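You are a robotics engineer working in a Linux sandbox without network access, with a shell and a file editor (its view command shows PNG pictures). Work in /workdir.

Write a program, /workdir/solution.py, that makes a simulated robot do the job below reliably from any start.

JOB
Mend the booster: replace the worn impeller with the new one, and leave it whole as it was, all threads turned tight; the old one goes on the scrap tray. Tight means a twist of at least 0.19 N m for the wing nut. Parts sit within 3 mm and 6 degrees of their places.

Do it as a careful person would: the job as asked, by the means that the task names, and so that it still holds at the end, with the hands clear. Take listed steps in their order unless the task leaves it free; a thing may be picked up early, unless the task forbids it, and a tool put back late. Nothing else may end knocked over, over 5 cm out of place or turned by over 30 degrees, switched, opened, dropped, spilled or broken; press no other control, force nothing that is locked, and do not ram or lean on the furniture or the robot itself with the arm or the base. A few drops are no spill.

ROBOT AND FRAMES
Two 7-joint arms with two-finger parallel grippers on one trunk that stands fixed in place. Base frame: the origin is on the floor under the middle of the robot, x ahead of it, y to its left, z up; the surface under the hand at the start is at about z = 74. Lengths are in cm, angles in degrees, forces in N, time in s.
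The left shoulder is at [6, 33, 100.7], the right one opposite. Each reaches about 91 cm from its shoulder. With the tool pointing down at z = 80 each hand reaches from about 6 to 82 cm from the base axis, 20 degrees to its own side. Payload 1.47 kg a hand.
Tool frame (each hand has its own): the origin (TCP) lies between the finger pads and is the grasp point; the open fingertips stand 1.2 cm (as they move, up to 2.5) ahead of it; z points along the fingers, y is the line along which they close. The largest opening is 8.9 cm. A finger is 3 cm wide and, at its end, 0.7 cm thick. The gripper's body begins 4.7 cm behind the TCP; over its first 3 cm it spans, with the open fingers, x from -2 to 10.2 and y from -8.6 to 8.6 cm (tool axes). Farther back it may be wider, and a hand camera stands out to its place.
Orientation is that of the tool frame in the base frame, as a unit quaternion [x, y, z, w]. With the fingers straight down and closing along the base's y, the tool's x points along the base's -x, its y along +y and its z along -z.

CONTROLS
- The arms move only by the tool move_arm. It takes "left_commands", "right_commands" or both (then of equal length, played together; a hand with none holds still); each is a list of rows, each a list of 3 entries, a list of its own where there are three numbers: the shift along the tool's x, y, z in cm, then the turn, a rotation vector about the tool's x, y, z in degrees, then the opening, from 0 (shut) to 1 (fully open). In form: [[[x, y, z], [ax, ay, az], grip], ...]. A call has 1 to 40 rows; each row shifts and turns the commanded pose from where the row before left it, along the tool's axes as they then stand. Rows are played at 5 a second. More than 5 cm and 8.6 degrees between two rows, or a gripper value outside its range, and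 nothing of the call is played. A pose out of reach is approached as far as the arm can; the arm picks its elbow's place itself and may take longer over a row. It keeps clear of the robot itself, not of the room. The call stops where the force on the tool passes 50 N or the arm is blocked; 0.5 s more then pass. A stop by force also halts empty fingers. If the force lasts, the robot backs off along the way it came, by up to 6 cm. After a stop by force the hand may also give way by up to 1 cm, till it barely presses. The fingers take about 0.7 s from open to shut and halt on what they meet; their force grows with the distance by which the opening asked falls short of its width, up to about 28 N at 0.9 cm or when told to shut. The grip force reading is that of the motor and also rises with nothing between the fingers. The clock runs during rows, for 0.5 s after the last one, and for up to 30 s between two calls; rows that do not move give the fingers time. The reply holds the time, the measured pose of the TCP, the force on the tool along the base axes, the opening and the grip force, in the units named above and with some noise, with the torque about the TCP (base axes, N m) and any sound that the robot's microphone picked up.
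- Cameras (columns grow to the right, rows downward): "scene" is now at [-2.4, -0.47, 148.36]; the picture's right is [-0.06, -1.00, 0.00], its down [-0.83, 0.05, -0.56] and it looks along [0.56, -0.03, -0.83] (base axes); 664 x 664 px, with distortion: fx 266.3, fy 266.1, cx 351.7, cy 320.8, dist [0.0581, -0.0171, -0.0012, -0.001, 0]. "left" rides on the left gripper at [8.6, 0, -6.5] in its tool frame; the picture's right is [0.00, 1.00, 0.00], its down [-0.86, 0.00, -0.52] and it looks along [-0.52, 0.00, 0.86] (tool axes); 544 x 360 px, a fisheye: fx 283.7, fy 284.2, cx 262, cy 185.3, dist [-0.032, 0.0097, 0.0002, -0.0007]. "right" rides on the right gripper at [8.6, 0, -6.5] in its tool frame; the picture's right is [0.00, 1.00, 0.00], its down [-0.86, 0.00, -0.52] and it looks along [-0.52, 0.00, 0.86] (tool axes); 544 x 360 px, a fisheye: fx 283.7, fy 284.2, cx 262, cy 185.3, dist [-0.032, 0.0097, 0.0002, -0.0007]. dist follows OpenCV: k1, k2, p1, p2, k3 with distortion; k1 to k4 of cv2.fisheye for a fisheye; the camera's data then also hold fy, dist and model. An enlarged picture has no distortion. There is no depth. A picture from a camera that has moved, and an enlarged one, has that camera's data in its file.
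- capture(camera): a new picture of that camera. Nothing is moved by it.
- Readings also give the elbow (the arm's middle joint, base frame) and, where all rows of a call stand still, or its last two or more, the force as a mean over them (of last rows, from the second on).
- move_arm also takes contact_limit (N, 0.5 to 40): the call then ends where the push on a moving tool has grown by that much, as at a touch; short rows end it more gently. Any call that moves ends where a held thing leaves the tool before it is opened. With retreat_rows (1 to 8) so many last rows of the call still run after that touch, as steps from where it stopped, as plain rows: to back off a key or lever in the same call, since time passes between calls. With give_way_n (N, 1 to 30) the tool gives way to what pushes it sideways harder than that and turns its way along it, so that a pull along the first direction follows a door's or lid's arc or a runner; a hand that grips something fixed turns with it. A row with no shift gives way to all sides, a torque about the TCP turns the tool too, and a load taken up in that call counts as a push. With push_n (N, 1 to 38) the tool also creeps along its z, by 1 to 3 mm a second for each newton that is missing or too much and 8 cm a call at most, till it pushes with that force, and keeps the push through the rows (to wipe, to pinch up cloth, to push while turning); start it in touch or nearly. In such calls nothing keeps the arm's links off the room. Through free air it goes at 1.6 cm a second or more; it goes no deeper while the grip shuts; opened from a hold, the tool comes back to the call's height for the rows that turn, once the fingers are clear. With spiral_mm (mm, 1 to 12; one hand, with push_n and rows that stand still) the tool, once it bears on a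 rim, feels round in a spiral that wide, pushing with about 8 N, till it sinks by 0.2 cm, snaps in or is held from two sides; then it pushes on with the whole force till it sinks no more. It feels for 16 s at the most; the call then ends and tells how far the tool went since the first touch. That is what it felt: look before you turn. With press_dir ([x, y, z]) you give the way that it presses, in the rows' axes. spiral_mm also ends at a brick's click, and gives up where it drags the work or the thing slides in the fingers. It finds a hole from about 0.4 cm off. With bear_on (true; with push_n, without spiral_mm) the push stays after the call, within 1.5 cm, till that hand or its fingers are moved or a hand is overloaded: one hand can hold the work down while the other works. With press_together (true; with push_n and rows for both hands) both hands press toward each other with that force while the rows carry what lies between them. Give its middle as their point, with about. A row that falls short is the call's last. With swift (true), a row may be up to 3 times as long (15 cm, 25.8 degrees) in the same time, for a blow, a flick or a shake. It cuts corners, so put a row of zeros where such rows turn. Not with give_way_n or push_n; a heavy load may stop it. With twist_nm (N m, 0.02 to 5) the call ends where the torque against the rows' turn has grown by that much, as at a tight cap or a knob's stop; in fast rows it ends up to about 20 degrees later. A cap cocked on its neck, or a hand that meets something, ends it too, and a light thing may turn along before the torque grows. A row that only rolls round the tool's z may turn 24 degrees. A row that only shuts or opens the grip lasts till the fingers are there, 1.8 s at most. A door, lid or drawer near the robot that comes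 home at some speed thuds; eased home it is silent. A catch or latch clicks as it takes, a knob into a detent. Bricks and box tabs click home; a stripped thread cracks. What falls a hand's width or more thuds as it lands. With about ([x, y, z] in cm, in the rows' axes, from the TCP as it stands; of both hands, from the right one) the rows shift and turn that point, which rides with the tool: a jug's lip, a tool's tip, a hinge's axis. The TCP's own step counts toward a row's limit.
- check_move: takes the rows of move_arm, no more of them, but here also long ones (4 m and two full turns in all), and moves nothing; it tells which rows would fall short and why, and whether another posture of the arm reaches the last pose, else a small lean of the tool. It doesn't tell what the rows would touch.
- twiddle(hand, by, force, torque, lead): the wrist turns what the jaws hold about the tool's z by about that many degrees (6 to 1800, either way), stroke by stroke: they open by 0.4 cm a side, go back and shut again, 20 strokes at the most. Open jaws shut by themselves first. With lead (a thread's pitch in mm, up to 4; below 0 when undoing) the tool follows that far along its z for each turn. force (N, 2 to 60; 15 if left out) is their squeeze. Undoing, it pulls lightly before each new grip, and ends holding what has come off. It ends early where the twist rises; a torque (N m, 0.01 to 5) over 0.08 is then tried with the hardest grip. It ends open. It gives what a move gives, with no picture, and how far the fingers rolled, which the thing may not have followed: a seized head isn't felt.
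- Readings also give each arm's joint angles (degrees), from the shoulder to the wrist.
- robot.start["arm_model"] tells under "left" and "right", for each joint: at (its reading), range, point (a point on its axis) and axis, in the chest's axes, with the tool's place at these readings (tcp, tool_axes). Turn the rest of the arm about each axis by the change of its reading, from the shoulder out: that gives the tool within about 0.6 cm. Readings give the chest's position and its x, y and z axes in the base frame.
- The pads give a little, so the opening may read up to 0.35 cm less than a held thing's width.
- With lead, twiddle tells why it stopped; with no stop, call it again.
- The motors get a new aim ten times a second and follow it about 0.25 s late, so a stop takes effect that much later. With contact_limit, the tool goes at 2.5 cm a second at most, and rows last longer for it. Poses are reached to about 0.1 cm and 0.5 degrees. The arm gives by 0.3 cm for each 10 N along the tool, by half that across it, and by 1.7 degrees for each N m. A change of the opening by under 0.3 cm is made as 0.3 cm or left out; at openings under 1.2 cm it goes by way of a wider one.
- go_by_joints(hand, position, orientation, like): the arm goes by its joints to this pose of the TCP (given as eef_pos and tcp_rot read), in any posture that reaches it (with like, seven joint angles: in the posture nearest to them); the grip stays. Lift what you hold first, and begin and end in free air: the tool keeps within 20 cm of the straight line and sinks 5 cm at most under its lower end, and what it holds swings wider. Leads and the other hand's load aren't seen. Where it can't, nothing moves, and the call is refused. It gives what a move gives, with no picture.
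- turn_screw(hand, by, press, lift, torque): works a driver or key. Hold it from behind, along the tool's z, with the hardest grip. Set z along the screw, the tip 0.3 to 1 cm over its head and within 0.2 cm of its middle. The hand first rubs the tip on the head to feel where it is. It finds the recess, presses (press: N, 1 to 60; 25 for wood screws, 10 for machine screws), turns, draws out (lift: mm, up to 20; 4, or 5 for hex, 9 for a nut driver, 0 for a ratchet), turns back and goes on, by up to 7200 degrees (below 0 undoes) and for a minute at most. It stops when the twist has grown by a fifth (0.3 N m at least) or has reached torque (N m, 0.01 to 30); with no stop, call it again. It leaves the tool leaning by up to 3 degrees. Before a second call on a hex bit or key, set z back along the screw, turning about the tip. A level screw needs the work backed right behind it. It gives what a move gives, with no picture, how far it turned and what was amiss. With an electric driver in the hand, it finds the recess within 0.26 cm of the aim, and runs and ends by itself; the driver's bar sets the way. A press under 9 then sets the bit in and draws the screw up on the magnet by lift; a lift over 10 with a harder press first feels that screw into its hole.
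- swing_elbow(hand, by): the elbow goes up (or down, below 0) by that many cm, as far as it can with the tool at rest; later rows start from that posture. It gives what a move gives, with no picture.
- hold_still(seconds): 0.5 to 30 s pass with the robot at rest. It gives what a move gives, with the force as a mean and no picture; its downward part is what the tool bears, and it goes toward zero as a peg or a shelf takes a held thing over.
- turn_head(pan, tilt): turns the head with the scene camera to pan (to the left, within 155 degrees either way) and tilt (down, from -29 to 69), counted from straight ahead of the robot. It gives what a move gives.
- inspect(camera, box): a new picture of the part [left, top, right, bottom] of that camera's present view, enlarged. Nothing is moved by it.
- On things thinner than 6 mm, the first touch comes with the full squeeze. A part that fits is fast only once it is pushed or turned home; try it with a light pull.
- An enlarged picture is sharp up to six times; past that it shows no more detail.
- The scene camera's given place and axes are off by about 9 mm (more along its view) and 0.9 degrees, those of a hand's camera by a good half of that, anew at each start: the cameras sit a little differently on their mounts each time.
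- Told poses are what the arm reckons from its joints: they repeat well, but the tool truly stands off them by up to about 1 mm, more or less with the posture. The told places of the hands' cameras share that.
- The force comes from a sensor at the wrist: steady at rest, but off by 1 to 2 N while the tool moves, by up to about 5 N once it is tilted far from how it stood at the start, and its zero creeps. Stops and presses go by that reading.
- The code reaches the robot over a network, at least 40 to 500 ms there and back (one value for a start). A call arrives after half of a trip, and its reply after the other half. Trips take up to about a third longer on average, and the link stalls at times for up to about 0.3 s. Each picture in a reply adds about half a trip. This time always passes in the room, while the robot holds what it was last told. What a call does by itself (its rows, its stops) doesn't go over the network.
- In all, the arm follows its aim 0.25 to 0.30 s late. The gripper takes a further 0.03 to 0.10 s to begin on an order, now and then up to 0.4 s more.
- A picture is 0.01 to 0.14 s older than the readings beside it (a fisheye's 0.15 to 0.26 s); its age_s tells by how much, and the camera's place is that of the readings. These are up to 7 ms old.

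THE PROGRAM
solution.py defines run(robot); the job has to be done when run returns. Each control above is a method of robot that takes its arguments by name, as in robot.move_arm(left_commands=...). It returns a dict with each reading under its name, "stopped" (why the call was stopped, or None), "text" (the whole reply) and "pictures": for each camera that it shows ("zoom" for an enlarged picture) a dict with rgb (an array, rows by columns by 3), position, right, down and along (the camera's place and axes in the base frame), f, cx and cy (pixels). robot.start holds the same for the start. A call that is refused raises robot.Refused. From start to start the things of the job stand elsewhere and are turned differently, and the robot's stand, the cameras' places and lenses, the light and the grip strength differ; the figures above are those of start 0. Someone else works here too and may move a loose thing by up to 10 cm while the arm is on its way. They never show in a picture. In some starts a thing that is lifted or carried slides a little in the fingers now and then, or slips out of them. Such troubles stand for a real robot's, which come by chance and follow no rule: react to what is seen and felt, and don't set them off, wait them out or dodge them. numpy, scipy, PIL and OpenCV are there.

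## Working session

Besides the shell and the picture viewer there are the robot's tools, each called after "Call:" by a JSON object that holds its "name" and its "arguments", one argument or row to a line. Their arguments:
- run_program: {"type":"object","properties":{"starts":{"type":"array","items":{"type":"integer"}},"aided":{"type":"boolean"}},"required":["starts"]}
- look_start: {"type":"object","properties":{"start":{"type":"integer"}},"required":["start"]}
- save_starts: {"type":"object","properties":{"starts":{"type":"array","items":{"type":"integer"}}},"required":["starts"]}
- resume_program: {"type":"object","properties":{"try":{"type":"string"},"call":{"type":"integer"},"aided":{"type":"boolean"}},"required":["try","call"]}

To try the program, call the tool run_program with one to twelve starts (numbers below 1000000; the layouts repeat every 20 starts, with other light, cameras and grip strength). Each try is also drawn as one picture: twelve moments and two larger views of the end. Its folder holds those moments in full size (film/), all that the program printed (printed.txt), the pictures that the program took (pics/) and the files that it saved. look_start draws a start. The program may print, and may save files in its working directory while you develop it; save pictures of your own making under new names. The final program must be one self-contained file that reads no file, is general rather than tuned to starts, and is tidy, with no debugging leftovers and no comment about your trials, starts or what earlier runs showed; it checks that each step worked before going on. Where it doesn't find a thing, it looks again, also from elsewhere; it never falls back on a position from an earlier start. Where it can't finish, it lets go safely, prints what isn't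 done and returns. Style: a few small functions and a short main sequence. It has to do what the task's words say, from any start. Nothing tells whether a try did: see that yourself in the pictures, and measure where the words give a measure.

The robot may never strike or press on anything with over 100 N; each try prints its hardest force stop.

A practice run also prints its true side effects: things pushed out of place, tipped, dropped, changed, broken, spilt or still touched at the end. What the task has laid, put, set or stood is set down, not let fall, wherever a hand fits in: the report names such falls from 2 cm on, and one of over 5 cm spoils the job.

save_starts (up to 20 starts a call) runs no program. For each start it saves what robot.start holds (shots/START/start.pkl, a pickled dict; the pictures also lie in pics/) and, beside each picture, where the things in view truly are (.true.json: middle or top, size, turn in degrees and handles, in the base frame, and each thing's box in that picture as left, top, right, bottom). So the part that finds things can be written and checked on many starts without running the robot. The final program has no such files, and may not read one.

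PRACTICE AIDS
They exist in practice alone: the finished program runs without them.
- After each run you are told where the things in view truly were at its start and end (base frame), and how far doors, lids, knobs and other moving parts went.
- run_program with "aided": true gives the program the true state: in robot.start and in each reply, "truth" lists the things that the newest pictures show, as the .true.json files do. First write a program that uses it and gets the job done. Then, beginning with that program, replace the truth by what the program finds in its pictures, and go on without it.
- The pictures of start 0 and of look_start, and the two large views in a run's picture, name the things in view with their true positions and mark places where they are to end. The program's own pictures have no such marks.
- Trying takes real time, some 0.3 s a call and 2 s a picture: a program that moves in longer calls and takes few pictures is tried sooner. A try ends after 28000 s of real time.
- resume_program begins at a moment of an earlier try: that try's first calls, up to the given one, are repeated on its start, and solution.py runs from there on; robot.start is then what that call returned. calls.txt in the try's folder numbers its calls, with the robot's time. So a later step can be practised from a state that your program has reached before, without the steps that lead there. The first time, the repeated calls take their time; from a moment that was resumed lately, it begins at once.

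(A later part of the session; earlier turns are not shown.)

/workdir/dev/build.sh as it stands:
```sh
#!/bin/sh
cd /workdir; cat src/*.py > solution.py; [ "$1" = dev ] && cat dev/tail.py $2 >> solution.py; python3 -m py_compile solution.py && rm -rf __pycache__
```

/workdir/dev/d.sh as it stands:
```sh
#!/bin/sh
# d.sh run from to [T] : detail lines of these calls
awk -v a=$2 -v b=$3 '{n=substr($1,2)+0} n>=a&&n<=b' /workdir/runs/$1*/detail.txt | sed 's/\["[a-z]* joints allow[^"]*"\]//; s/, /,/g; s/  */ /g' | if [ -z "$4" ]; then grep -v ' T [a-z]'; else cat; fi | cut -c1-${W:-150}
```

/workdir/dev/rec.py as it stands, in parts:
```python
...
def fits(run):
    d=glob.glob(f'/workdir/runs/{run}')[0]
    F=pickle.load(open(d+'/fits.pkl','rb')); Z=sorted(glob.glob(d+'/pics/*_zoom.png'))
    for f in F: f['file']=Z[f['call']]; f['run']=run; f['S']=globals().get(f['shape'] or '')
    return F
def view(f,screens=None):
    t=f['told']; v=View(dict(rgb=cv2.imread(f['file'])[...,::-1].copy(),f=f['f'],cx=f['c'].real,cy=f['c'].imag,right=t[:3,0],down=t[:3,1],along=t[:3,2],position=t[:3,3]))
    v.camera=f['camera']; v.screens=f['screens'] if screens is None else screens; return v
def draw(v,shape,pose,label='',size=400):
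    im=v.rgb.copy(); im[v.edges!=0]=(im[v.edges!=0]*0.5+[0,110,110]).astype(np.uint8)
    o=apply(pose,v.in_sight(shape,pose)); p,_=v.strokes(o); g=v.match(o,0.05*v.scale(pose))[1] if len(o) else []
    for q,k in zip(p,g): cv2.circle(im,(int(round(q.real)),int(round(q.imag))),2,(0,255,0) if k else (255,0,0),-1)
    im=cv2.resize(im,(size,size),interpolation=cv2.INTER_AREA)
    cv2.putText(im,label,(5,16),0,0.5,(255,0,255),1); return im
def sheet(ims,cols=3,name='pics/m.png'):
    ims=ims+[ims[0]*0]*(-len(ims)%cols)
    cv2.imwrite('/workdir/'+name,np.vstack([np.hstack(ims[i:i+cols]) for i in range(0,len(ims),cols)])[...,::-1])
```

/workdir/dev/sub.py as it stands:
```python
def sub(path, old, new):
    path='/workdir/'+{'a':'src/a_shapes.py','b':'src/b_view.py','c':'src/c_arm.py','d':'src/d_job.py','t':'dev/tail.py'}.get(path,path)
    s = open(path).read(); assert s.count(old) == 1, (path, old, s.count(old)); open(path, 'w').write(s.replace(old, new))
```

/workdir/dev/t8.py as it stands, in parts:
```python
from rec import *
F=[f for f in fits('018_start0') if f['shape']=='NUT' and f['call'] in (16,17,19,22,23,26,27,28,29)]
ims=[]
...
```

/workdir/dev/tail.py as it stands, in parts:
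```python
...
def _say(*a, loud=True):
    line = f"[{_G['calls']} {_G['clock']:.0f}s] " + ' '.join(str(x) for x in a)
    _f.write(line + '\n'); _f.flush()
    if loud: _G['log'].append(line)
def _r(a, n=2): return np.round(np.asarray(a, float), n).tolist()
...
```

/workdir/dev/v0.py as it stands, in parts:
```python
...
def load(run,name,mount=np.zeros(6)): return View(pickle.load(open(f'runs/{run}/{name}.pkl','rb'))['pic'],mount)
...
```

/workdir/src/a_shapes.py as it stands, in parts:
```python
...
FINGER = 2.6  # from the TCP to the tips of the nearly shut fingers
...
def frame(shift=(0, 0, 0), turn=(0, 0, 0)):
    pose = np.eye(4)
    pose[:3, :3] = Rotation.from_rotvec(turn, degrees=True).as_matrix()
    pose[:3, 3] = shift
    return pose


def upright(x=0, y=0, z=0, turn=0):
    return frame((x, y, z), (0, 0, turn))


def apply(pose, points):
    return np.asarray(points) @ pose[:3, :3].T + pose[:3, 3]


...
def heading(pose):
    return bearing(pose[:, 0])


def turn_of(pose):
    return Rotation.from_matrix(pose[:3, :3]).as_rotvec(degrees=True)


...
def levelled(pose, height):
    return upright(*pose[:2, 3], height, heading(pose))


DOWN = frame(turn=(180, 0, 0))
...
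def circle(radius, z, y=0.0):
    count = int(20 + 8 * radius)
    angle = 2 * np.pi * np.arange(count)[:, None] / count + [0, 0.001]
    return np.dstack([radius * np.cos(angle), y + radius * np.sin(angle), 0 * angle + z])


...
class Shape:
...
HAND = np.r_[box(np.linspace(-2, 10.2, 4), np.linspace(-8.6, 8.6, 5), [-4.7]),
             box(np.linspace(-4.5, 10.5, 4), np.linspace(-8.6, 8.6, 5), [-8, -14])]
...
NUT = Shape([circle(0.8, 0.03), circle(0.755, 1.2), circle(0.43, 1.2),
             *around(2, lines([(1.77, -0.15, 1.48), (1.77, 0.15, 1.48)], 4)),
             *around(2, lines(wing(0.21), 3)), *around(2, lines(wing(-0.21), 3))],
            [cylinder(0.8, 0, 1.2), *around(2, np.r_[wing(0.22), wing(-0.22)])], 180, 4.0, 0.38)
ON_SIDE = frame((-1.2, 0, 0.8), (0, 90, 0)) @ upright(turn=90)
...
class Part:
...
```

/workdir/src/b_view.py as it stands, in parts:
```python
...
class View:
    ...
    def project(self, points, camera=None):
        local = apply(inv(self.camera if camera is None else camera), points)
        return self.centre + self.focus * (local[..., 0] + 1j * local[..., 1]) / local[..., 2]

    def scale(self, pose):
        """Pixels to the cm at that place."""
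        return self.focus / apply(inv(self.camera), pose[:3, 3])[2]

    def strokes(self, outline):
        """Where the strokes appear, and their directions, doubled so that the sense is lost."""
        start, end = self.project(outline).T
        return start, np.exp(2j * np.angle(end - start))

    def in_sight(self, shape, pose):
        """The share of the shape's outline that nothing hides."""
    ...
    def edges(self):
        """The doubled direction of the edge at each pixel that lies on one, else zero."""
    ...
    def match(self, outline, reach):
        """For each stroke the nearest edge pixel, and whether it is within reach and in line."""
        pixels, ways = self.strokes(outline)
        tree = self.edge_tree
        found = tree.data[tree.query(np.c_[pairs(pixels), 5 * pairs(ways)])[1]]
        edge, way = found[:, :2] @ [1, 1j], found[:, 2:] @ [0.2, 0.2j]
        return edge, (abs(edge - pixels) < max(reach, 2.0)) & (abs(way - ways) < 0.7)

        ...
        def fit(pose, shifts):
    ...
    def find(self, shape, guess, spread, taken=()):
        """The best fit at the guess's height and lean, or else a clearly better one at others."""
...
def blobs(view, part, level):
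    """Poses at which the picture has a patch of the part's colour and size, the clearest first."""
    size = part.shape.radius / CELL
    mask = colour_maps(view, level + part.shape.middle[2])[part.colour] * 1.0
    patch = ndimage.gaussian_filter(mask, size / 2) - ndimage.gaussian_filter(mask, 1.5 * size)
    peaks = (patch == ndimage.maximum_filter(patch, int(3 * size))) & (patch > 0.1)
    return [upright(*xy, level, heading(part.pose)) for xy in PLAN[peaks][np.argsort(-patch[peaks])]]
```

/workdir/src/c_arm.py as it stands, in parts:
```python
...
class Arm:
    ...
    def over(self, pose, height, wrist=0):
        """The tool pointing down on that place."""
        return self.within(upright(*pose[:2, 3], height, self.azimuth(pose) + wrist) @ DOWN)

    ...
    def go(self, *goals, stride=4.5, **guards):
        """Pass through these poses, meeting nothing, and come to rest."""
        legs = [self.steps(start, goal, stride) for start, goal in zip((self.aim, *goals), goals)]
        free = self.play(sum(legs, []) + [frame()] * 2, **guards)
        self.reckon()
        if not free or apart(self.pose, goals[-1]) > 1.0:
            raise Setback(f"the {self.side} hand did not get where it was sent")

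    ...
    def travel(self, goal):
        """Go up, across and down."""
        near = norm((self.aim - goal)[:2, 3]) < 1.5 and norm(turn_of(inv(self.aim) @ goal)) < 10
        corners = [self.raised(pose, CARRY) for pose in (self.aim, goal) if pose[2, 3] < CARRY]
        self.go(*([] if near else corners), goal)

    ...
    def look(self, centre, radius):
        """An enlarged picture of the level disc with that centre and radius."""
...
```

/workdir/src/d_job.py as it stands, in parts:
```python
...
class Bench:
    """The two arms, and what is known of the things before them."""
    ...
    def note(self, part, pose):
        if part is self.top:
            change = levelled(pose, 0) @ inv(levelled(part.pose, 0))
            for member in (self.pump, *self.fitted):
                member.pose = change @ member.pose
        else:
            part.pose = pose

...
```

View /workdir/pics/m.png

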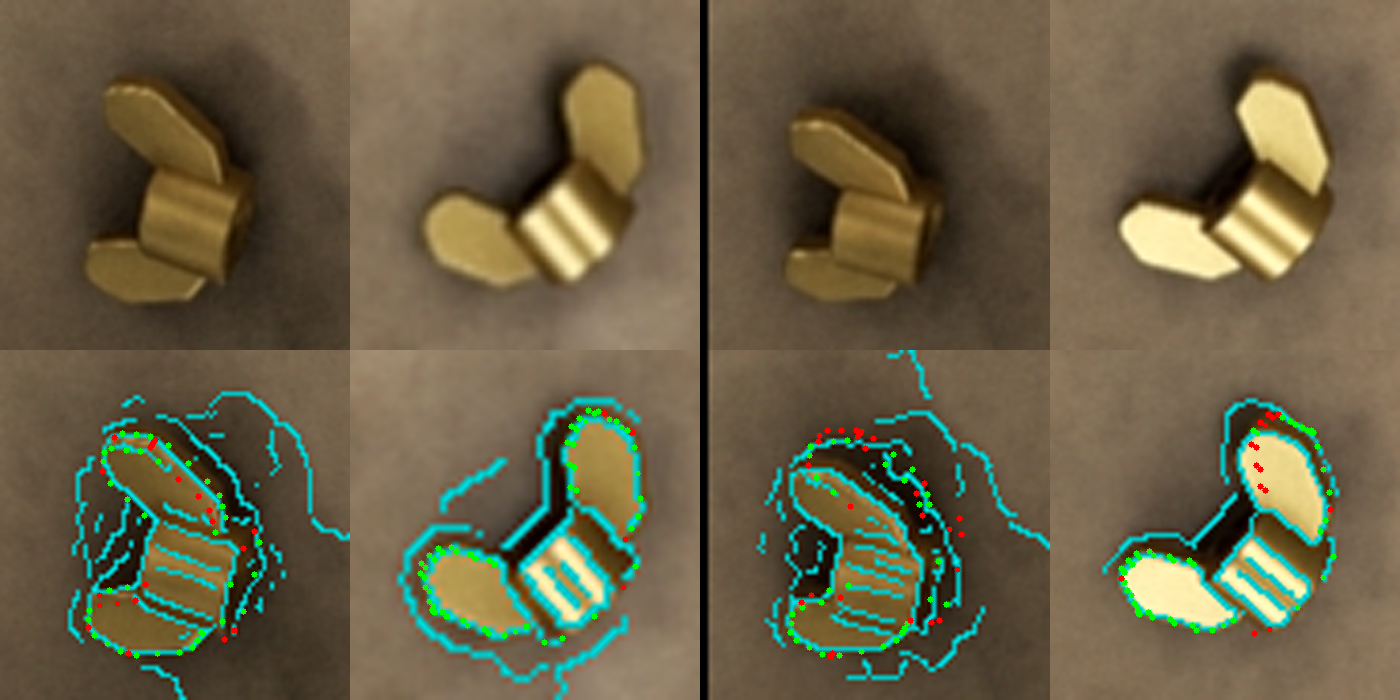

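```bash
cd /workdir/dev && python3 - <<'E'
from sub import sub
sub('a','''ON_SIDE = frame((-1.2, 0, 0.8), (0, 90, 0)) @ upright(turn=90)
FALLEN_NUT = Shape([apply(ON_SIDE, edge) for edge in (NUT.edges[0][::3], *NUT.edges[3:])],
                   [apply(ON_SIDE, body) for body in NUT.bodies], 360, FINGER + 0.15, 3.5)
''','''ON_SIDE = frame((-1.0, 0, 0.8), (0, 90, 0)) @ upright(turn=90)
FALLEN = [Shape([apply(pose, edge) for edge in (NUT.edges[0][::3], *NUT.edges[3:])],
                [apply(pose, body) for body in NUT.bodies], 360, FINGER + 0.15, 3.4, 0.7)
          for pose in (ON_SIDE @ upright(turn=roll) for roll in (-20, 20))]  # a nut, on either wing
''')
sub('b','''        turns = np.arange(0, shape.symmetry or 1, 10 / shape.radius) - shape.symmetry / 2
        poses = [guess @ upright(turn=turn) for turn in turns]
        rough = [fit(pose, shifts) for pose in (poses[::3] if shape is FALLEN_NUT else [guess])]
        shifts = shifts[np.argsort(-np.max(rough, axis=0))[:400]]
''','''        shifts = shifts[np.argsort(-fit(guess, shifts))[:400]]
        turns = np.arange(0, shape.symmetry or 1, 10 / shape.radius) - shape.symmetry / 2
        poses = [guess @ upright(turn=turn) for turn in turns]
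''')
E
cat > t9.py <<'E'
from rec import *
F=[f for f in fits('018_start0') if f['shape']=='NUT' and f['call'] in (16,17,22,23,26,27,28,29)]
ims=[];raw=[]
part=Part('n',NUT,'brass',upright())
for f in F:
  v=view(f); print(f['call'],f['guess'][:3,3])
  for b in blobs(v,part,74)[:3]:
    t=time.time(); R=[v.find(S,b,0.75) for S in FALLEN]; i=int(R[1][0]>R[0][0]); s,p=R[i]; S=FALLEN[i]
    print('   ',b[:2,3],[round(r[0],2) for r in R],p[:3,3],turn_of(upright(turn=-heading(p))@p),round(heading(p)),round(time.time()-t,1))
    if s<.6: continue
    c=v.project(p[:3,3]); x,y=int(c.real),int(c.imag); h=int(v.scale(p)*2.6); k=250/(2*h)
    pad=np.pad(v.rgb,((h,h),(h,h),(0,0))); e=np.pad(v.edges!=0,h)
    pad[e]=(0,200,200); r=cv2.resize(pad[y:y+2*h,x:x+2*h],(250,250),interpolation=cv2.INTER_CUBIC)
    o=apply(p,v.in_sight(S,p)); q,_=v.strokes(o); g=v.match(o,0.05*v.scale(p))[1]
    for a,b in zip(q,g): cv2.circle(r,(int((a.real-x+h+.5)*k),int((a.imag-y+h+.5)*k)),2,(0,255,0) if b else (255,0,0),-1)
    ims.append(r)
sheet(ims,5)
E
python3 t9.py
```

```text
16 [ 48.46 -43.58  74.  ]
    [ 51.75 -32.75] [np.float64(0.61), np.float64(0.67)] [ 51.2  -32.25  72.23] [-1.33 10.63  0.12] 47 3.3
17 [ 45.77 -26.27  90.05]
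    [ 15.  -52.5] [0.0, 0.0] [ 15.29 -52.93  74.  ] [0. 0. 0.] 155 0.5
    [ 32. -33.] [np.float64(0.44), np.float64(0.48)] [ 31.38 -33.6   74.  ] [ 0.  0. -0.] 164 2.9
    [ 39.5  -15.25] [np.float64(0.48), np.float64(0.53)] [ 40.01 -15.92  73.86] [-16.06  16.71   2.37] -16 2.9
22 [ 31.25 -32.25  74.  ]
    [ 32.25 -33.  ] [np.float64(0.39), np.float64(0.37)] [ 33.08 -33.67  74.  ] [ 0.  0. -0.] 179 3.0
23 [ 63.75 -26.25  74.  ]
    [ 52.   -32.75] [np.float64(0.63), np.float64(0.66)] [ 50.88 -32.67  72.27] [ 9.28  2.07 -0.17] 51 3.1
    [ 75.5 -29. ] [np.float64(0.43), np.float64(0.41)] [ 74.84 -28.89  74.  ] [ 0.  0. -0.] -7 3.2
    [ 64.5  -24.75] [np.float64(0.47), np.float64(0.58)] [ 63.38 -24.19  73.14] [-7.53 13.97  0.92] -1 3.1
26 [ 54. -48.  74.]
    [ 51.75 -32.75] [np.float64(0.61), np.float64(0.55)] [ 51.62 -32.57  74.  ] [ 0. -0.  0.] 54 3.2
27 [ 36. -48.  74.]
    [ 31.  -33.5] [np.float64(0.52), np.float64(0.51)] [ 30.83 -33.78  74.  ] [ 0.  0. -0.] -104 3.1
28 [ 54. -30.  74.]
    [ 66.   -24.25] [np.float64(0.46), np.float64(0.4)] [ 66.78 -24.81  74.  ] [ 0. -0.  0.] 65 3.1
    [ 52. -33.] [np.float64(0.78), np.float64(0.75)] [ 51.73 -32.57  74.  ] [ 0.  0. -0.] 55 2.0
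29 [ 36. -30.  74.]
    [ 31.75 -33.  ] [np.float64(0.37), np.float64(0.52)] [ 32.19 -33.58  74.86] [-1.6  30.    0.43] -137 3.1
```

View /workdir/pics/m.png

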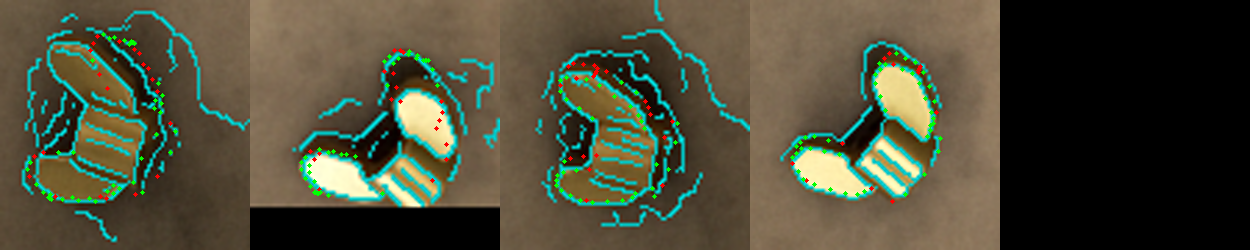

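```bash
cd /workdir && grep -E "mount|IMPELLER" runs/018_start0/brief.txt | head -2 | cut -c1-150; sed -n 83,86p runs/018_start0/calls.txt
M=$(grep mount runs/018_start0/brief.txt | head -1 | sed -E 's/.*mount (\[[^]]*\]) (\[[^]]*\]).*/\1,\2/')
cat > dev/r0.py <<E

def _bench(robot):
    saved = pickle.load(open('/workdir/shots/0/start.pkl','rb'))
    robot.start = {**saved, **robot.hold_still(seconds=0.5)}
    robot.start['pictures'] = {**saved['pictures'], **{s: robot.capture(camera=s)['pictures'][s] for s in ('left','right')}}
    b = Bench(robot); b.arm = b.right; b.arm.mount = frame($M); b.arm.calibrated = True
    b.note(b.cover, upright(47.64,-19.94,88.5,-16.3)); b.new.pose = upright(31.6,-32.9,74.4)
    b.fitted.remove(b.nuts[0]); b.nuts[0].pose = upright(48.5,-43.5,74,-24)
    return b
E
cat > dev/x1.py <<'E'
def _main(robot):
    b = _bench(robot); arm = b.arm; nut = b.nuts[0]; nut.shape = S = FALLEN[0]; nut.pose = upright(51.8,-32.6,74,53)
    for h, w in ((106,0),(106,100),(92,-60),(85,-90),(85,120)):
        arm.travel(arm.over(nut.pose,h,w)); v = arm.look(nut.pose[:3,3], 3.5); v.find(S, nut.pose, 0.75)
    grip = upright(1.0, 0, S.grip) @ DOWN
    arm.opening = 5; arm.travel(nut.pose @ grip @ upright(z=-6)); v = arm.look(nut.pose[:3,3], 3); s, p = v.find(S, nut.pose, 0.75)
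    nut.pose = levelled(p, 74)
    arm.go(nut.pose @ grip, stride=0.5, contact_limit=6); arm.look(nut.pose[:3,3], 3)
    arm.grip(nut, 1); arm.look(nut.pose[:3,3], 3)
    arm.go(upright(z=4) @ arm.aim, stride=1); arm.look(nut.pose[:3,3], 3)
    arm.travel(arm.over(upright(50,-43), 84, 0))
    for ang in (-45,-65,-80, 45, 65, 80):
        r = robot.check_move(right_commands=[[[0,0,0],[0,ang,0],0]]); _say(ang, r['text'][:200])
E
cat dev/r0.py dev/x1.py > /tmp/x.py; dev/build.sh dev /tmp/x.py
```

```text
[12 41s]   mount [-0.38, -0.3, -0.87] [-0.04, 0.56, -0.3] [47.65, -19.9, 88.5] [0.0, 0.0] h-15.2
[15 50s]    find IMPELLER pic 7 0.98 [31.52, -32.91, 74.4] [0.0, 0.0] h4.8 d [0.02, -0.41, 0.0] [0.0, 0.0, 4.8]
83 186.0 s move_arm
84 186.1 s inspect
85 190.8 s move_arm
86 190.8 s inspect
```

Call:
{"name": "resume_program", "arguments": {
  "try": "018_start0",
  "call": 84,
  "aided": true
}}

```text
start 0: the program ran to its end; ended at 221 s after 14 calls; force stops 1, the hardest at 83 N; side effects: bp cover is still touched; picture: runs/019_start0/film.png
truly, at the start (base frame, cm): booster pump middle [47.8, -20.0, 82.2], turned -106.0 degrees; new impeller middle [31.6, -32.9, 75.6], turned -86.0 degrees; casing cover middle [47.7, -19.9, 90.8], turned -106.0 degrees; wing nut middle [49.4, -13.6, 90.3], turned -106.0 degrees; wing nut middle [45.9, -26.3, 90.3], turned -106.0 degrees; scrap tray middle [38.9, 23.0, 75.1], turned -162.0 degrees; spares tray middle [31.6, -32.9, 74.7], turned -86.0 degrees
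truly, at the end (base frame, cm): booster pump middle [47.8, -20.0, 82.2], turned -106.0 degrees; new impeller middle [31.6, -32.9, 75.6], turned -86.0 degrees; casing cover middle [47.6, -20.0, 90.8], turned -106.0 degrees; wing nut middle [49.4, -13.6, 90.3], turned -106.0 degrees; wing nut middle [51.8, -32.5, 74.8], turned 145.0 degrees; scrap tray middle [38.9, 23.0, 75.1], turned -162.0 degrees; spares tray middle [31.6, -32.9, 74.7], turned -86.0 degrees; pump leaflet middle [71.5, -12.0, 87.3], turned -87.0 degrees
 _main(_Proxy(robot))
         ~~~~~^^^^^^^^^^^^^^^
  File "solution.py", line 995, in _main
    arm.opening = 5; arm.travel(nut.pose @ grip @ upright(z=-6)); v = arm.look(nut.pose[:3,3], 3); s, p = v.find(S, nut.pose, 0.75)
                     ~~~~~~~~~~^^^^^^^^^^^^^^^^^^^^^^^^^^^^^^^^^
  File "solution.py", line 447, in travel
    self.go(*([] if near else corners), goal)
    ~~~~~~~^^^^^^^^^^^^^^^^^^^^^^^^^^^^^^^^^^
  File "solution.py", line 438, in go
    raise Setback(f"the {self.side} hand did not get where it was sent")
<run_path>.Setback: the right hand did not get where it was sent
```

```bash
cd /workdir && W=330 dev/d.sh 019 1 20 | grep -v "^ \|^Trace\|^<" ; cd dev; cat > t10.py <<'E'
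from rec import *
tool=upright(51.8,-32.6,74,53)@upright(1,0,2.75)@DOWN
p=apply(tool,HAND)-[47.64,-19.94,74]; print(norm(p[p[:,2]<19.5,:2],axis=1).min())
ims=[];raw=[]
for f in fits('019_start0'):
    v=view(f); R=[v.find(S,f['guess'],0.75) for S in FALLEN]; i=int(R[1][0]>R[0][0]); s,p=R[i]; S=FALLEN[i]
    print('   ',[round(float(r[0]),2) for r in R],p[:3,3],turn_of(upright(turn=-heading(p))@p),round(heading(p)))
    ims.append(draw(v,S,p,size=360)); raw.append(cv2.resize(v.rgb,(360,360)))
sheet(raw[1:]+ims[1:],4)
E
python3 t10.py
```

```text
[4 189s] r 5 [51.8,-32.65,106.14] [-0.2,-0.2] h0.5 F [-0.4,-0.6,-0.5] T [0.08,-0.06,0.0] w 8.87 0.0 J7 0.1 
[5 189s] find None pic 0 0.81 [51.54,-32.59,73.54] [3.4,4.9] h53.7 d [-0.15,0.21,-0.46] [3.4,4.9,0.5]
[6 195s] r 15 [51.84,-32.58,106.09] [-0.2,0.0] h100.9 F [-0.6,-0.4,-0.6] T [0.07,-0.08,-0.01] w 8.87 0.0 J7 -100.1 
[7 195s] find None pic 1 0.77 [51.63,-32.41,73.9] [12.2,-2.1] h52.7 d [0.06,0.25,-0.1] [12.2,-2.1,-0.1]
[8 202s] r 24 [51.86,-32.62,92.08] [-0.4,-0.1] h-59.6 F [-0.3,-0.2,-0.2] T [0.04,-0.05,-0.01] w 8.87 0.1 J7 60.4 
[9 202s] find None pic 2 0.83 [51.78,-32.55,74.0] [0.0,-0.0] h54.9 d [0.03,0.05,0.0] [0.0,-0.0,1.9]
[10 206s] r 12 [51.81,-32.58,85.09] [0.3,-0.2] h-89.7 F [-0.4,-0.7,-0.3] T [0.12,-0.07,0.0] w 8.87 0.1 J7 90.7 
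[11 206s] find None pic 3 0.86 [51.69,-32.46,73.83] [3.7,2.3] h56.7 d [0.04,0.17,-0.17] [3.7,2.4,3.6]
[12 216s] r 36 [51.81,-32.65,85.01] [-0.0,-0.2] h120.4 F [-0.2,-0.6,-0.3] T [0.1,-0.03,-0.01] w 8.87 0.0 J7 -120.7 
[13 216s] find None pic 4 0.87 [51.76,-32.49,74.0] [-0.0,0.0] h56.0 d [0.06,0.1,0.0] [-0.0,0.0,3.0]
[14 221s] r 19 [52.49,-31.84,84.49] [0.8,0.5] h52.8 F [0.2,-0.3,1.2] T [0.11,0.05,-0.02] w 4.96 0.6 J7 -51.8 ['stops so far: 1,the hardest at 83 N','stopped in row 19 (right hand): the force on the tool passed its limit at 83 N (the readings are from after th']
[14 221s] Traceback (most recent call last):
2.3887696915970182
    [0.48, 0.37] [ 52.53 -33.01  74.64] [ 8.75  4.89 -0.37] -47
    [0.69, 0.67] [ 51.74 -32.49  74.  ] [ 0.  0. -0.] 155
    [0.3, 0.32] [ 51.13 -33.49  74.  ] [ 0. -0.  0.] -20
    [0.87, 0.37] [ 51.62 -30.94  70.91] [ 5.84 -6.2   0.32] 25
    [0.83, 0.78] [ 51.78 -32.61  74.  ] [ 0. -0.  0.] -96
```

View /workdir/pics/m.png

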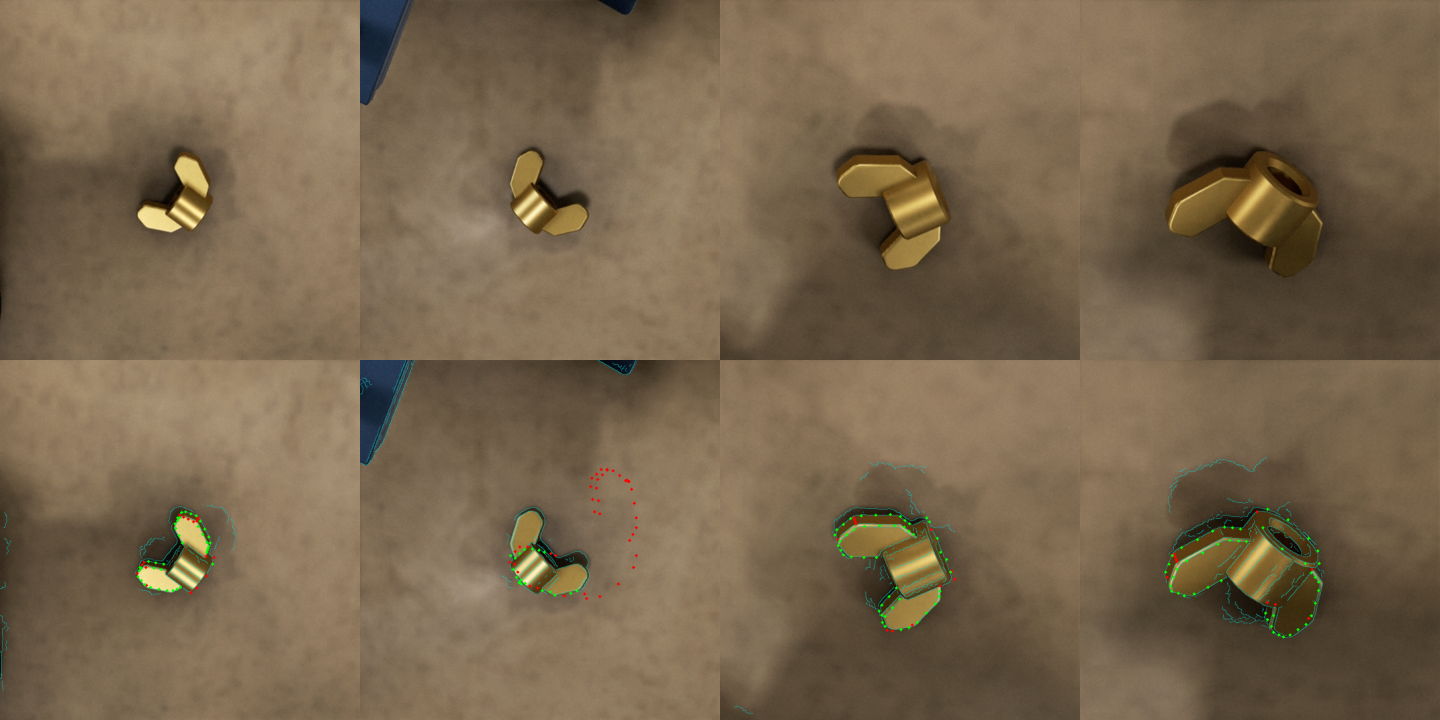

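```bash
cd /workdir/dev && python3 -c "
import pickle; s=pickle.load(open('/workdir/shots/0/start.pkl','rb')); m=s['arm_model']['right']; print(m['range']); print(m['point'], m['tcp'])"
cat > x2.py <<'E'
def _main(robot):
    b = _bench(robot); arm = b.arm
    for xy in ((36,-42),(50,-45),(64,-36),(42,0),(55,-5),(32,5)):
        arm.travel(arm.over(upright(*xy), 104))
        for w in (-60,-30,0,30,60):
            goal = arm.over(upright(*xy), 77, w) @ frame(turn=(0,65,0)); step = inv(arm.aim) @ goal
            r = robot.check_move(right_commands=[[step[:3,3].tolist(), turn_of(step).tolist(), 1]]); _say(xy, w, _r(goal[:3,0]), r['text'][:150].replace('\n',' '))
E
cat r0.py x2.py > /tmp/x.py; ./build.sh dev /tmp/x.py
```

```text
[[-175.0, 175.0], [-116.0, 118.0], [-175.0, 175.0], [-3.0, 181.0], [-175.0, 175.0], [-95.0, 178.0], [-175.0, 175.0]]
[[6.0, -33.0, 0.0], [6.0, -33.0, 0.0], [-1.8, -49.4, 22.99], [1.77, -46.95, 25.95], [27.14, -26.59, 39.2], [27.14, -26.59, 39.2], [32.76, -21.47, 29.5]] [32.77, -21.47, 14.52]
```

Call:
{"name": "resume_program", "arguments": {
  "try": "018_start0",
  "call": 84,
  "aided": true
}}

```text
start 0: the program ran to its end; ended at 204 s after 39 calls; force stops 0; side effects: none; picture: runs/020_start0/film.png
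truly, at the start (base frame, cm): booster pump middle [47.8, -20.0, 82.2], turned -106.0 degrees; new impeller middle [31.6, -32.9, 75.6], turned -86.0 degrees; casing cover middle [47.7, -19.9, 90.8], turned -106.0 degrees; wing nut middle [49.4, -13.6, 90.3], turned -106.0 degrees; wing nut middle [45.9, -26.3, 90.3], turned -106.0 degrees; scrap tray middle [38.9, 23.0, 75.1], turned -162.0 degrees; spares tray middle [31.6, -32.9, 74.7], turned -86.0 degrees
truly, at the end (base frame, cm): booster pump middle [47.8, -20.0, 82.2], turned -106.0 degrees; new impeller middle [31.6, -32.9, 75.6], turned -86.0 degrees; diffuser middle [47.6, -20.0, 89.0], turned -106.0 degrees; casing cover middle [47.6, -20.0, 90.8], turned -106.0 degrees; wing nut middle [49.4, -13.6, 90.3], turned -106.0 degrees; wing nut middle [51.8, -32.5, 74.8], turned 145.0 degrees; worn impeller middle [47.6, -20.0, 88.0], turned -106.0 degrees; scrap tray middle [38.9, 23.0, 75.1], turned -162.0 degrees
```

```bash
cd /workdir; cut -c1-190 runs/020*/brief.txt
```

```text
[5 190s] (36, -42) -60 [0.1, -0.41, 0.91] every row is in reach
[6 190s] (36, -42) -30 [0.29, -0.31, 0.91] every row is in reach
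[7 190s] (36, -42) 0 [0.4, -0.12, 0.91] right hand would fall short: row 1 (row 1: the arm can't take that pose from this posture; short by 4.1 cm and 10.0 degrees; no clear posture reaches 
[8 190s] (36, -42) 30 [0.41, 0.1, 0.91] every row is in reach
[9 190s] (36, -42) 60 [0.31, 0.29, 0.91] every row is in reach
[11 192s] (50, -45) -60 [0.11, -0.41, 0.91] every row is in reach
[12 192s] (50, -45) -30 [0.3, -0.3, 0.91] every row is in reach
[13 192s] (50, -45) 0 [0.41, -0.11, 0.91] every row is in reach
[14 192s] (50, -45) 30 [0.41, 0.11, 0.91] every row is in reach
[15 192s] (50, -45) 60 [0.3, 0.3, 0.91] every row is in reach
[17 194s] (64, -36) -60 [0.19, -0.38, 0.91] every row is in reach
[18 194s] (64, -36) -30 [0.35, -0.23, 0.91] every row is in reach
[19 194s] (64, -36) 0 [0.42, -0.02, 0.91] every row is in reach
[20 194s] (64, -36) 30 [0.38, 0.19, 0.91] every row is in reach
[21 194s] (64, -36) 60 [0.23, 0.35, 0.91] every row is in reach
[23 198s] (42, 0) -60 [0.4, -0.13, 0.91] every row is in reach
[24 198s] (42, 0) -30 [0.41, 0.09, 0.91] every row is in reach
[25 198s] (42, 0) 0 [0.31, 0.29, 0.91] every row is in reach
[26 198s] (42, 0) 30 [0.13, 0.4, 0.91] every row is in reach
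[27 198s] (42, 0) 60 [-0.09, 0.41, 0.91] every row is in reach
[29 200s] (55, -5) -60 [0.37, -0.21, 0.91] every row is in reach
[30 200s] (55, -5) -30 [0.42, -0.0, 0.91] every row is in reach
[31 200s] (55, -5) 0 [0.37, 0.21, 0.91] every row is in reach
[32 200s] (55, -5) 30 [0.21, 0.37, 0.91] every row is in reach
[33 200s] (55, -5) 60 [0.0, 0.42, 0.91] every row is in reach
[35 203s] (32, 5) -60 [0.42, -0.03, 0.91] every row is in reach
[36 203s] (32, 5) -30 [0.38, 0.18, 0.91] every row is in reach
[37 203s] (32, 5) 0 [0.24, 0.35, 0.91] every row is in reach
[38 203s] (32, 5) 30 [0.03, 0.42, 0.91] every row is in reach
[39 203s] (32, 5) 60 [-0.18, 0.38, 0.91] every row is in reach
```

```bash
cd /workdir; W=170 dev/d.sh 018_start4 193 245 T | grep -v -E "T (wing|casing|diff|booster|new|scrap|spares|pump)" | sed 's/T \[[^]]*\] w/w/' | head -90
```

```text
[193 392s] r 7 [40.04,6.93,106.03] [0.2,-0.1] h55.9 F [0.1,0.1,-0.1] w 0.99 0.1 J7 -7.0 
[194 394s] r 3 [40.03,6.93,106.03] [0.2,-0.1] h55.9 F [0.2,0.2,-0.2] w 8.89 0.1 J7 -7.0 
[195 396s] r 8 [40.01,-19.16,106.03] [-0.0,0.0] h22.1 F [0.1,0.3,-0.2] w 8.89 0.1 J7 5.7 
[196 396s] find PUMP pic 26 0.94 [39.97,-19.19,74.0] [0.0,-0.0] h-10.4 d [-0.03,-0.02,-0.0] [0.0,-0.0,0.2]
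[196 396s] scrap worn impeller wall 814
[197 401s] r 11 [38.56,20.08,106.04] [0.1,-5.6] h58.5 F [0.3,0.2,-0.1] w 8.89 0.1 J7 1.0 
[198 401s] grasp worn impeller wall 818
[199 403s] r 5 [39.99,6.96,106.02] [0.1,-0.0] h49.8 F [0.2,0.0,0.0] w 8.89 0.1 J7 -0.1 
[200 403s] find IMPELLER pic 28 0.31 [41.38,2.19,74.0] [0.0,-0.0] h8.0 d [1.77,-4.62,-0.0] [0.0,-0.0,12.0]
[201 408s] r 8 [39.94,-19.18,106.05] [-0.2,-0.1] h22.3 F [0.4,-0.3,-0.3] w 8.89 0.2 J7 5.1 
[202 408s] find IMPELLER pic 29 0.62 [40.01,-19.63,87.1] [-1.6,17.9] h0.4 d [0.12,-0.43,-0.45] [-3.2,17.7,10.9]
[203 413s] r 3 [39.94,-19.16,106.05] [-0.2,-0.1] h22.3 F [0.4,-0.2,-0.2] w 8.89 0.1 J7 5.1 
[204 413s] find IMPELLER pic 30 0.61 [39.51,-19.68,85.49] [-7.9,6.6] h-2.4 d [-0.36,-0.57,-1.31] [-8.3,6.1,8.3]
[205 417s] r 3 [39.94,-19.16,106.05] [-0.2,-0.1] h22.3 F [0.3,-0.3,-0.2] w 8.89 0.1 J7 5.1 
[206 417s] find IMPELLER pic 31 0.59 [40.42,-18.97,88.3] [-0.0,-0.0] h-14.3 d [0.41,0.29,0.0] [-0.0,-0.0,-3.9]
[207 421s] r 3 [40.09,-19.17,106.04] [0.2,-0.3] h21.8 F [0.5,0.1,0.0] w 8.89 0.1 J7 5.2 
[208 421s] find IMPELLER pic 32 0.57 [40.55,-18.9,89.0] [0.0,0.0] h-6.1 d [0.52,0.39,0.0] [0.0,0.0,4.2]
[210 427s] r 10 [20.0,-45.22,106.05] [0.2,0.2] h-41.2 F [0.4,0.2,0.0] w 8.89 0.1 J7 33.0 
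[211 427s] find IMPELLER pic 34 0.32 [19.1,-38.32,74.0] [-0.0,0.0] h-28.0 d [-1.39,6.85,-0.0] [-0.0,0.0,-24.0]
[212 432s] r 11 [37.54,-13.28,105.95] [0.1,0.2] h32.0 F [0.3,0.2,0.1] w 8.89 0.0 J7 2.6 
[213 432s] find IMPELLER pic 35 0.90 [34.79,-13.51,73.77] [-4.7,-3.7] h-1.8 d [-2.68,-0.45,-0.23] [-4.6,-3.8,2.1]
[214 439s] r 17 [32.48,-9.6,82.62] [-0.9,31.0] h117.5 F [0.1,-0.5,0.9] w 4.88 0.0 J7 -37.7 
[215 439s] find IMPELLER pic 36 0.97 [35.01,-13.49,74.34] [-4.7,-4.7] h-2.6 d [0.25,-0.02,0.56] [-0.1,-0.9,-0.9]
[216 445s] r 14 {'contact_limit': 6} [34.25,-12.17,78.05] [-1.7,31.6] h116.5 F [0.0,0.0,0.7] w 4.88 0.1 J7 -32.9 
[217 447s] r 1 [34.25,-12.16,78.06] [-1.8,31.6] h116.5 F [0.4,0.0,0.6] w 2.0 28.3 J7 -32.8 
[217 447s] -> 0.0
[217 447s] free_spot worn impeller wall 882
[218 447s] -> [34.25,8.25,74.0] [0.0,0.0] h0.0
[219 452s] r 19 [34.91,9.18,81.36] [0.2,25.1] h60.4 F [0.5,0.5,-1.9] w 2.0 28.2 J7 -3.8 
[219 452s] T worn impeller [34.6,8.5,78.5] -85.0 31 75.5
[220 452s] T worn impeller [34.6,8.6,78.5] -85.0 31 75.5
[220 452s] best IMPELLER pic 38 0.22 [34.35,7.5,78.2] [0.1,-8.2] h-66.7 d [0.67,-0.35,0.71] [-0.4,-8.3,-6.8]
[220 452s] lower wall 892
[221 455s] r 6 [34.83,9.16,79.41] [0.2,25.1] h60.4 F [0.4,0.1,-2.2] w 2.0 27.8 J7 -3.7 
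[221 455s] T worn impeller [34.5,8.5,76.5] -85.0 31 73.5
[222 456s] r 16 {'contact_limit': 2.5} [34.87,9.2,79.35] [0.2,25.1] h60.4 F [0.3,0.2,-0.9] w 2.0 28.2 J7 -3.7 ['stopped in row 3 (right hand): the for
[222 456s] T worn impeller [34.5,8.6,76.5] -85.0 31 73.5
[223 457s] r 1 [34.87,9.21,79.35] [0.2,25.1] h60.4 F [0.2,0.0,1.4] w 2.0 27.8 J7 -3.7 
[224 458s] r 1 [34.87,9.21,79.35] [0.2,25.1] h60.4 F [0.2,0.4,-0.3] w 2.0 27.7 J7 -3.7 
[225 458s] best IMPELLER pic 39 0.21 [34.51,8.63,75.26] [-0.3,-1.6] h-58.5 d [-0.18,0.37,-0.22] [-0.3,-1.7,1.3]
[225 458s] !! lower the worn impeller does not come to rest where it should
[225 458s] !! scrap the worn impeller does not come to rest where it should
[225 458s] recover wall 902
[225 458s] free_spot worn impeller wall 902
[226 458s] -> [29.25,-0.75,74.0] [0.0,0.0] h0.0
[227 463s] r 15 [29.86,0.14,81.4] [0.2,25.1] h60.4 F [0.4,0.6,-2.0] w 2.0 27.8 J7 -4.1 
[227 463s] T worn impeller [29.5,-0.5,78.2] -86.0 29 75.4
[228 463s] T worn impeller [29.5,-0.4,78.3] -86.0 29 75.4
[228 463s] best IMPELLER pic 41 0.29 [29.88,-0.22,78.69] [-0.4,-0.7] h-67.6 d [-0.18,0.82,1.16] [-0.4,-0.7,-7.7]
[228 463s] lower wall 911
[229 466s] r 6 [29.88,0.23,79.49] [0.1,25.2] h59.9 F [0.5,0.5,1.9] w 2.0 27.4 J7 -3.7 
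[229 466s] T worn impeller [29.5,-0.4,76.3] -87.0 28 73.5
[230 468s] r 16 {'contact_limit': 2.5} [29.92,0.28,79.39] [0.1,25.2] h59.9 F [0.4,0.3,-2.0] w 2.0 27.7 J7 -3.6 ['stopped in row 3 (right hand): the for
[230 468s] T worn impeller [29.5,-0.4,76.3] -88.0 24 73.6
[231 469s] r 1 [29.87,0.21,79.35] [0.2,25.3] h59.9 F [-0.2,0.7,0.9] w 2.0 28.2 J7 -3.7 
[231 469s] T worn impeller [29.5,-0.5,76.2] -88.0 24 73.6
[232 470s] r 1 [29.93,0.28,79.29] [0.3,25.2] h59.9 F [0.5,1.2,2.7] w 2.0 28.2 J7 -3.6 
[232 470s] T worn impeller [29.5,-0.4,76.2] -88.0 22 73.6
[233 470s] r 1 [30.0,0.39,79.2] [0.1,25.1] h59.9 F [1.8,1.5,4.0] w 2.0 28.0 J7 -3.5 
[233 470s] T worn impeller [29.6,-0.3,76.1] -88.0 20 73.6
[234 471s] r 1 [29.92,0.32,79.18] [0.3,25.2] h59.9 F [0.5,0.3,-2.1] w 2.0 27.9 J7 -3.6 
[234 471s] T worn impeller [29.5,-0.4,76.1] -89.0 19 73.7
[235 471s] T worn impeller [29.5,-0.4,76.1] -89.0 19 73.8
[235 471s] best IMPELLER pic 42 0.25 [29.35,-0.84,75.18] [0.3,-3.5] h-58.3 d [0.23,-0.09,-0.13] [0.4,-3.6,2.1]
[235 471s] !! lower the worn impeller does not come to rest where it should
[235 471s] free_spot worn impeller wall 924
[236 471s] -> [31.0,12.25,74.0] [0.0,0.0] h0.0
[237 477s] r 15 [31.52,13.16,81.47] [-0.1,25.2] h60.3 F [0.4,0.3,-0.8] w 0.0 21.8 J7 1.5 ['stopped in row 15 (right hand): the held thing left the to
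[237 477s] T worn impeller [30.7,15.2,75.2] -72.0 0 74.0
[238 479s] r 7 [32.75,15.37,86.86] [-0.1,25.2] h60.3 F [0.6,0.4,-0.9] w 0.99 0.0 J7 1.5 
[239 481s] r 7 [32.73,15.35,102.38] [-0.1,25.2] h60.3 F [0.5,0.3,-1.1] w 8.89 0.0 J7 1.4 ['right hand out of reach,approached as far as the arm can: r
[239 481s] scrap worn impeller wall 934
[240 482s] r 6 [38.82,19.89,106.01] [0.1,-5.7] h58.4 F [0.2,0.2,-0.2] w 8.89 0.0 J7 0.1 
[241 482s] grasp worn impeller wall 937
[242 484s] r 5 [30.93,12.2,105.98] [-0.2,-0.0] h61.3 F [0.2,0.0,0.0] w 8.89 0.1 J7 0.3 
[243 484s] find IMPELLER pic 45 0.88 [30.68,15.25,74.0] [0.0,-0.0] h-44.9 d [-2.75,1.29,0.0] [0.0,-0.0,15.0]
[244 488s] r 8 [30.65,15.29,83.52] [0.1,0.2] h75.0 F [0.7,-0.3,-0.1] w 2.88 0.1 J7 -9.9 
[245 488s] find IMPELLER pic 46 0.93 [30.67,15.21,74.0] [0.0,-0.0] h-41.5 d [0.02,-0.03,0.0] [0.0,0.0,3.4]
```

```bash
cd /workdir/dev; cat > t10.py <<'E'
from rec import *
part=Part('n',NUT,'brass',upright())
Z=sorted(glob.glob('/workdir/runs/019_start0/pics/*_zoom.png'))
FLAT=Shape([apply(ON_SIDE, edge) for edge in (NUT.edges[0][::3], *NUT.edges[3:])],[apply(ON_SIDE, body) for body in NUT.bodies], 360, FINGER + 0.15, 3.4, 0.7)
for f in fits('019_start0'):
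    f['file']=Z[f['call']+1]; v=view(f)
    for g in (upright(51.75,-32.75,74),upright(52,-33,74,100),upright(51.5,-32.25,74.4,200)):
        R=[v.find(S,g,0.75) for S in (*FALLEN,FLAT,NUT)]; p=R[2][1]
        print('   ',[round(float(r[0]),2) for r in R],p[:3,3],turn_of(upright(turn=-heading(p))@p),round(heading(p)))
E
python3 t10.py
```

```text
    [0.72, 0.73, 0.76, 0.22] [ 51.75 -32.72  73.51] [-15.55   2.85   0.39] 54
    [0.8, 0.68, 0.76, 0.2] [ 51.74 -32.75  73.53] [-16.02   4.8    0.68] 54
    [0.81, 0.7, 0.76, 0.25] [ 51.77 -32.72  73.55] [-16.01   2.62   0.37] 54
    [0.7, 0.68, 0.67, 0.27] [ 51.7  -32.53  74.  ] [-0.  0.  0.] 52
    [0.7, 0.69, 0.67, 0.29] [ 51.71 -32.54  74.  ] [ 0.  0. -0.] 52
    [0.79, 0.67, 0.68, 0.3] [ 51.68 -32.42  74.4 ] [-0. -0. -0.] 51
    [0.8, 0.48, 0.83, 0.32] [ 51.99 -32.64  73.97] [-17.54  -2.05  -0.32] 55
    [0.8, 0.65, 0.84, 0.32] [ 51.99 -32.68  74.02] [-17.54  -0.03  -0.01] 56
    [0.85, 0.52, 0.85, 0.32] [ 52.12 -32.77  74.39] [-19.78  -4.34  -0.76] 56
    [0.72, 0.53, 0.85, 0.31] [ 51.91 -32.52  73.71] [-14.79   2.27   0.29] 57
    [0.85, 0.73, 0.8, 0.33] [ 51.95 -32.46  73.64] [-15.    -1.04  -0.14] 58
    [0.78, 0.68, 0.85, 0.33] [ 51.92 -32.53  73.73] [-15.06   2.05   0.27] 57
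    [0.87, 0.53, 0.84, 0.34] [ 51.98 -32.57  74.25] [-24.44  -1.31  -0.28] 57
    [0.85, 0.4, 0.86, 0.39] [ 52.03 -32.59  74.11] [-22.99  -4.    -0.81] 58
    [0.84, 0.34, 0.82, 0.34] [ 51.61 -32.44  74.61] [-10.32  10.04   0.91] 52
```

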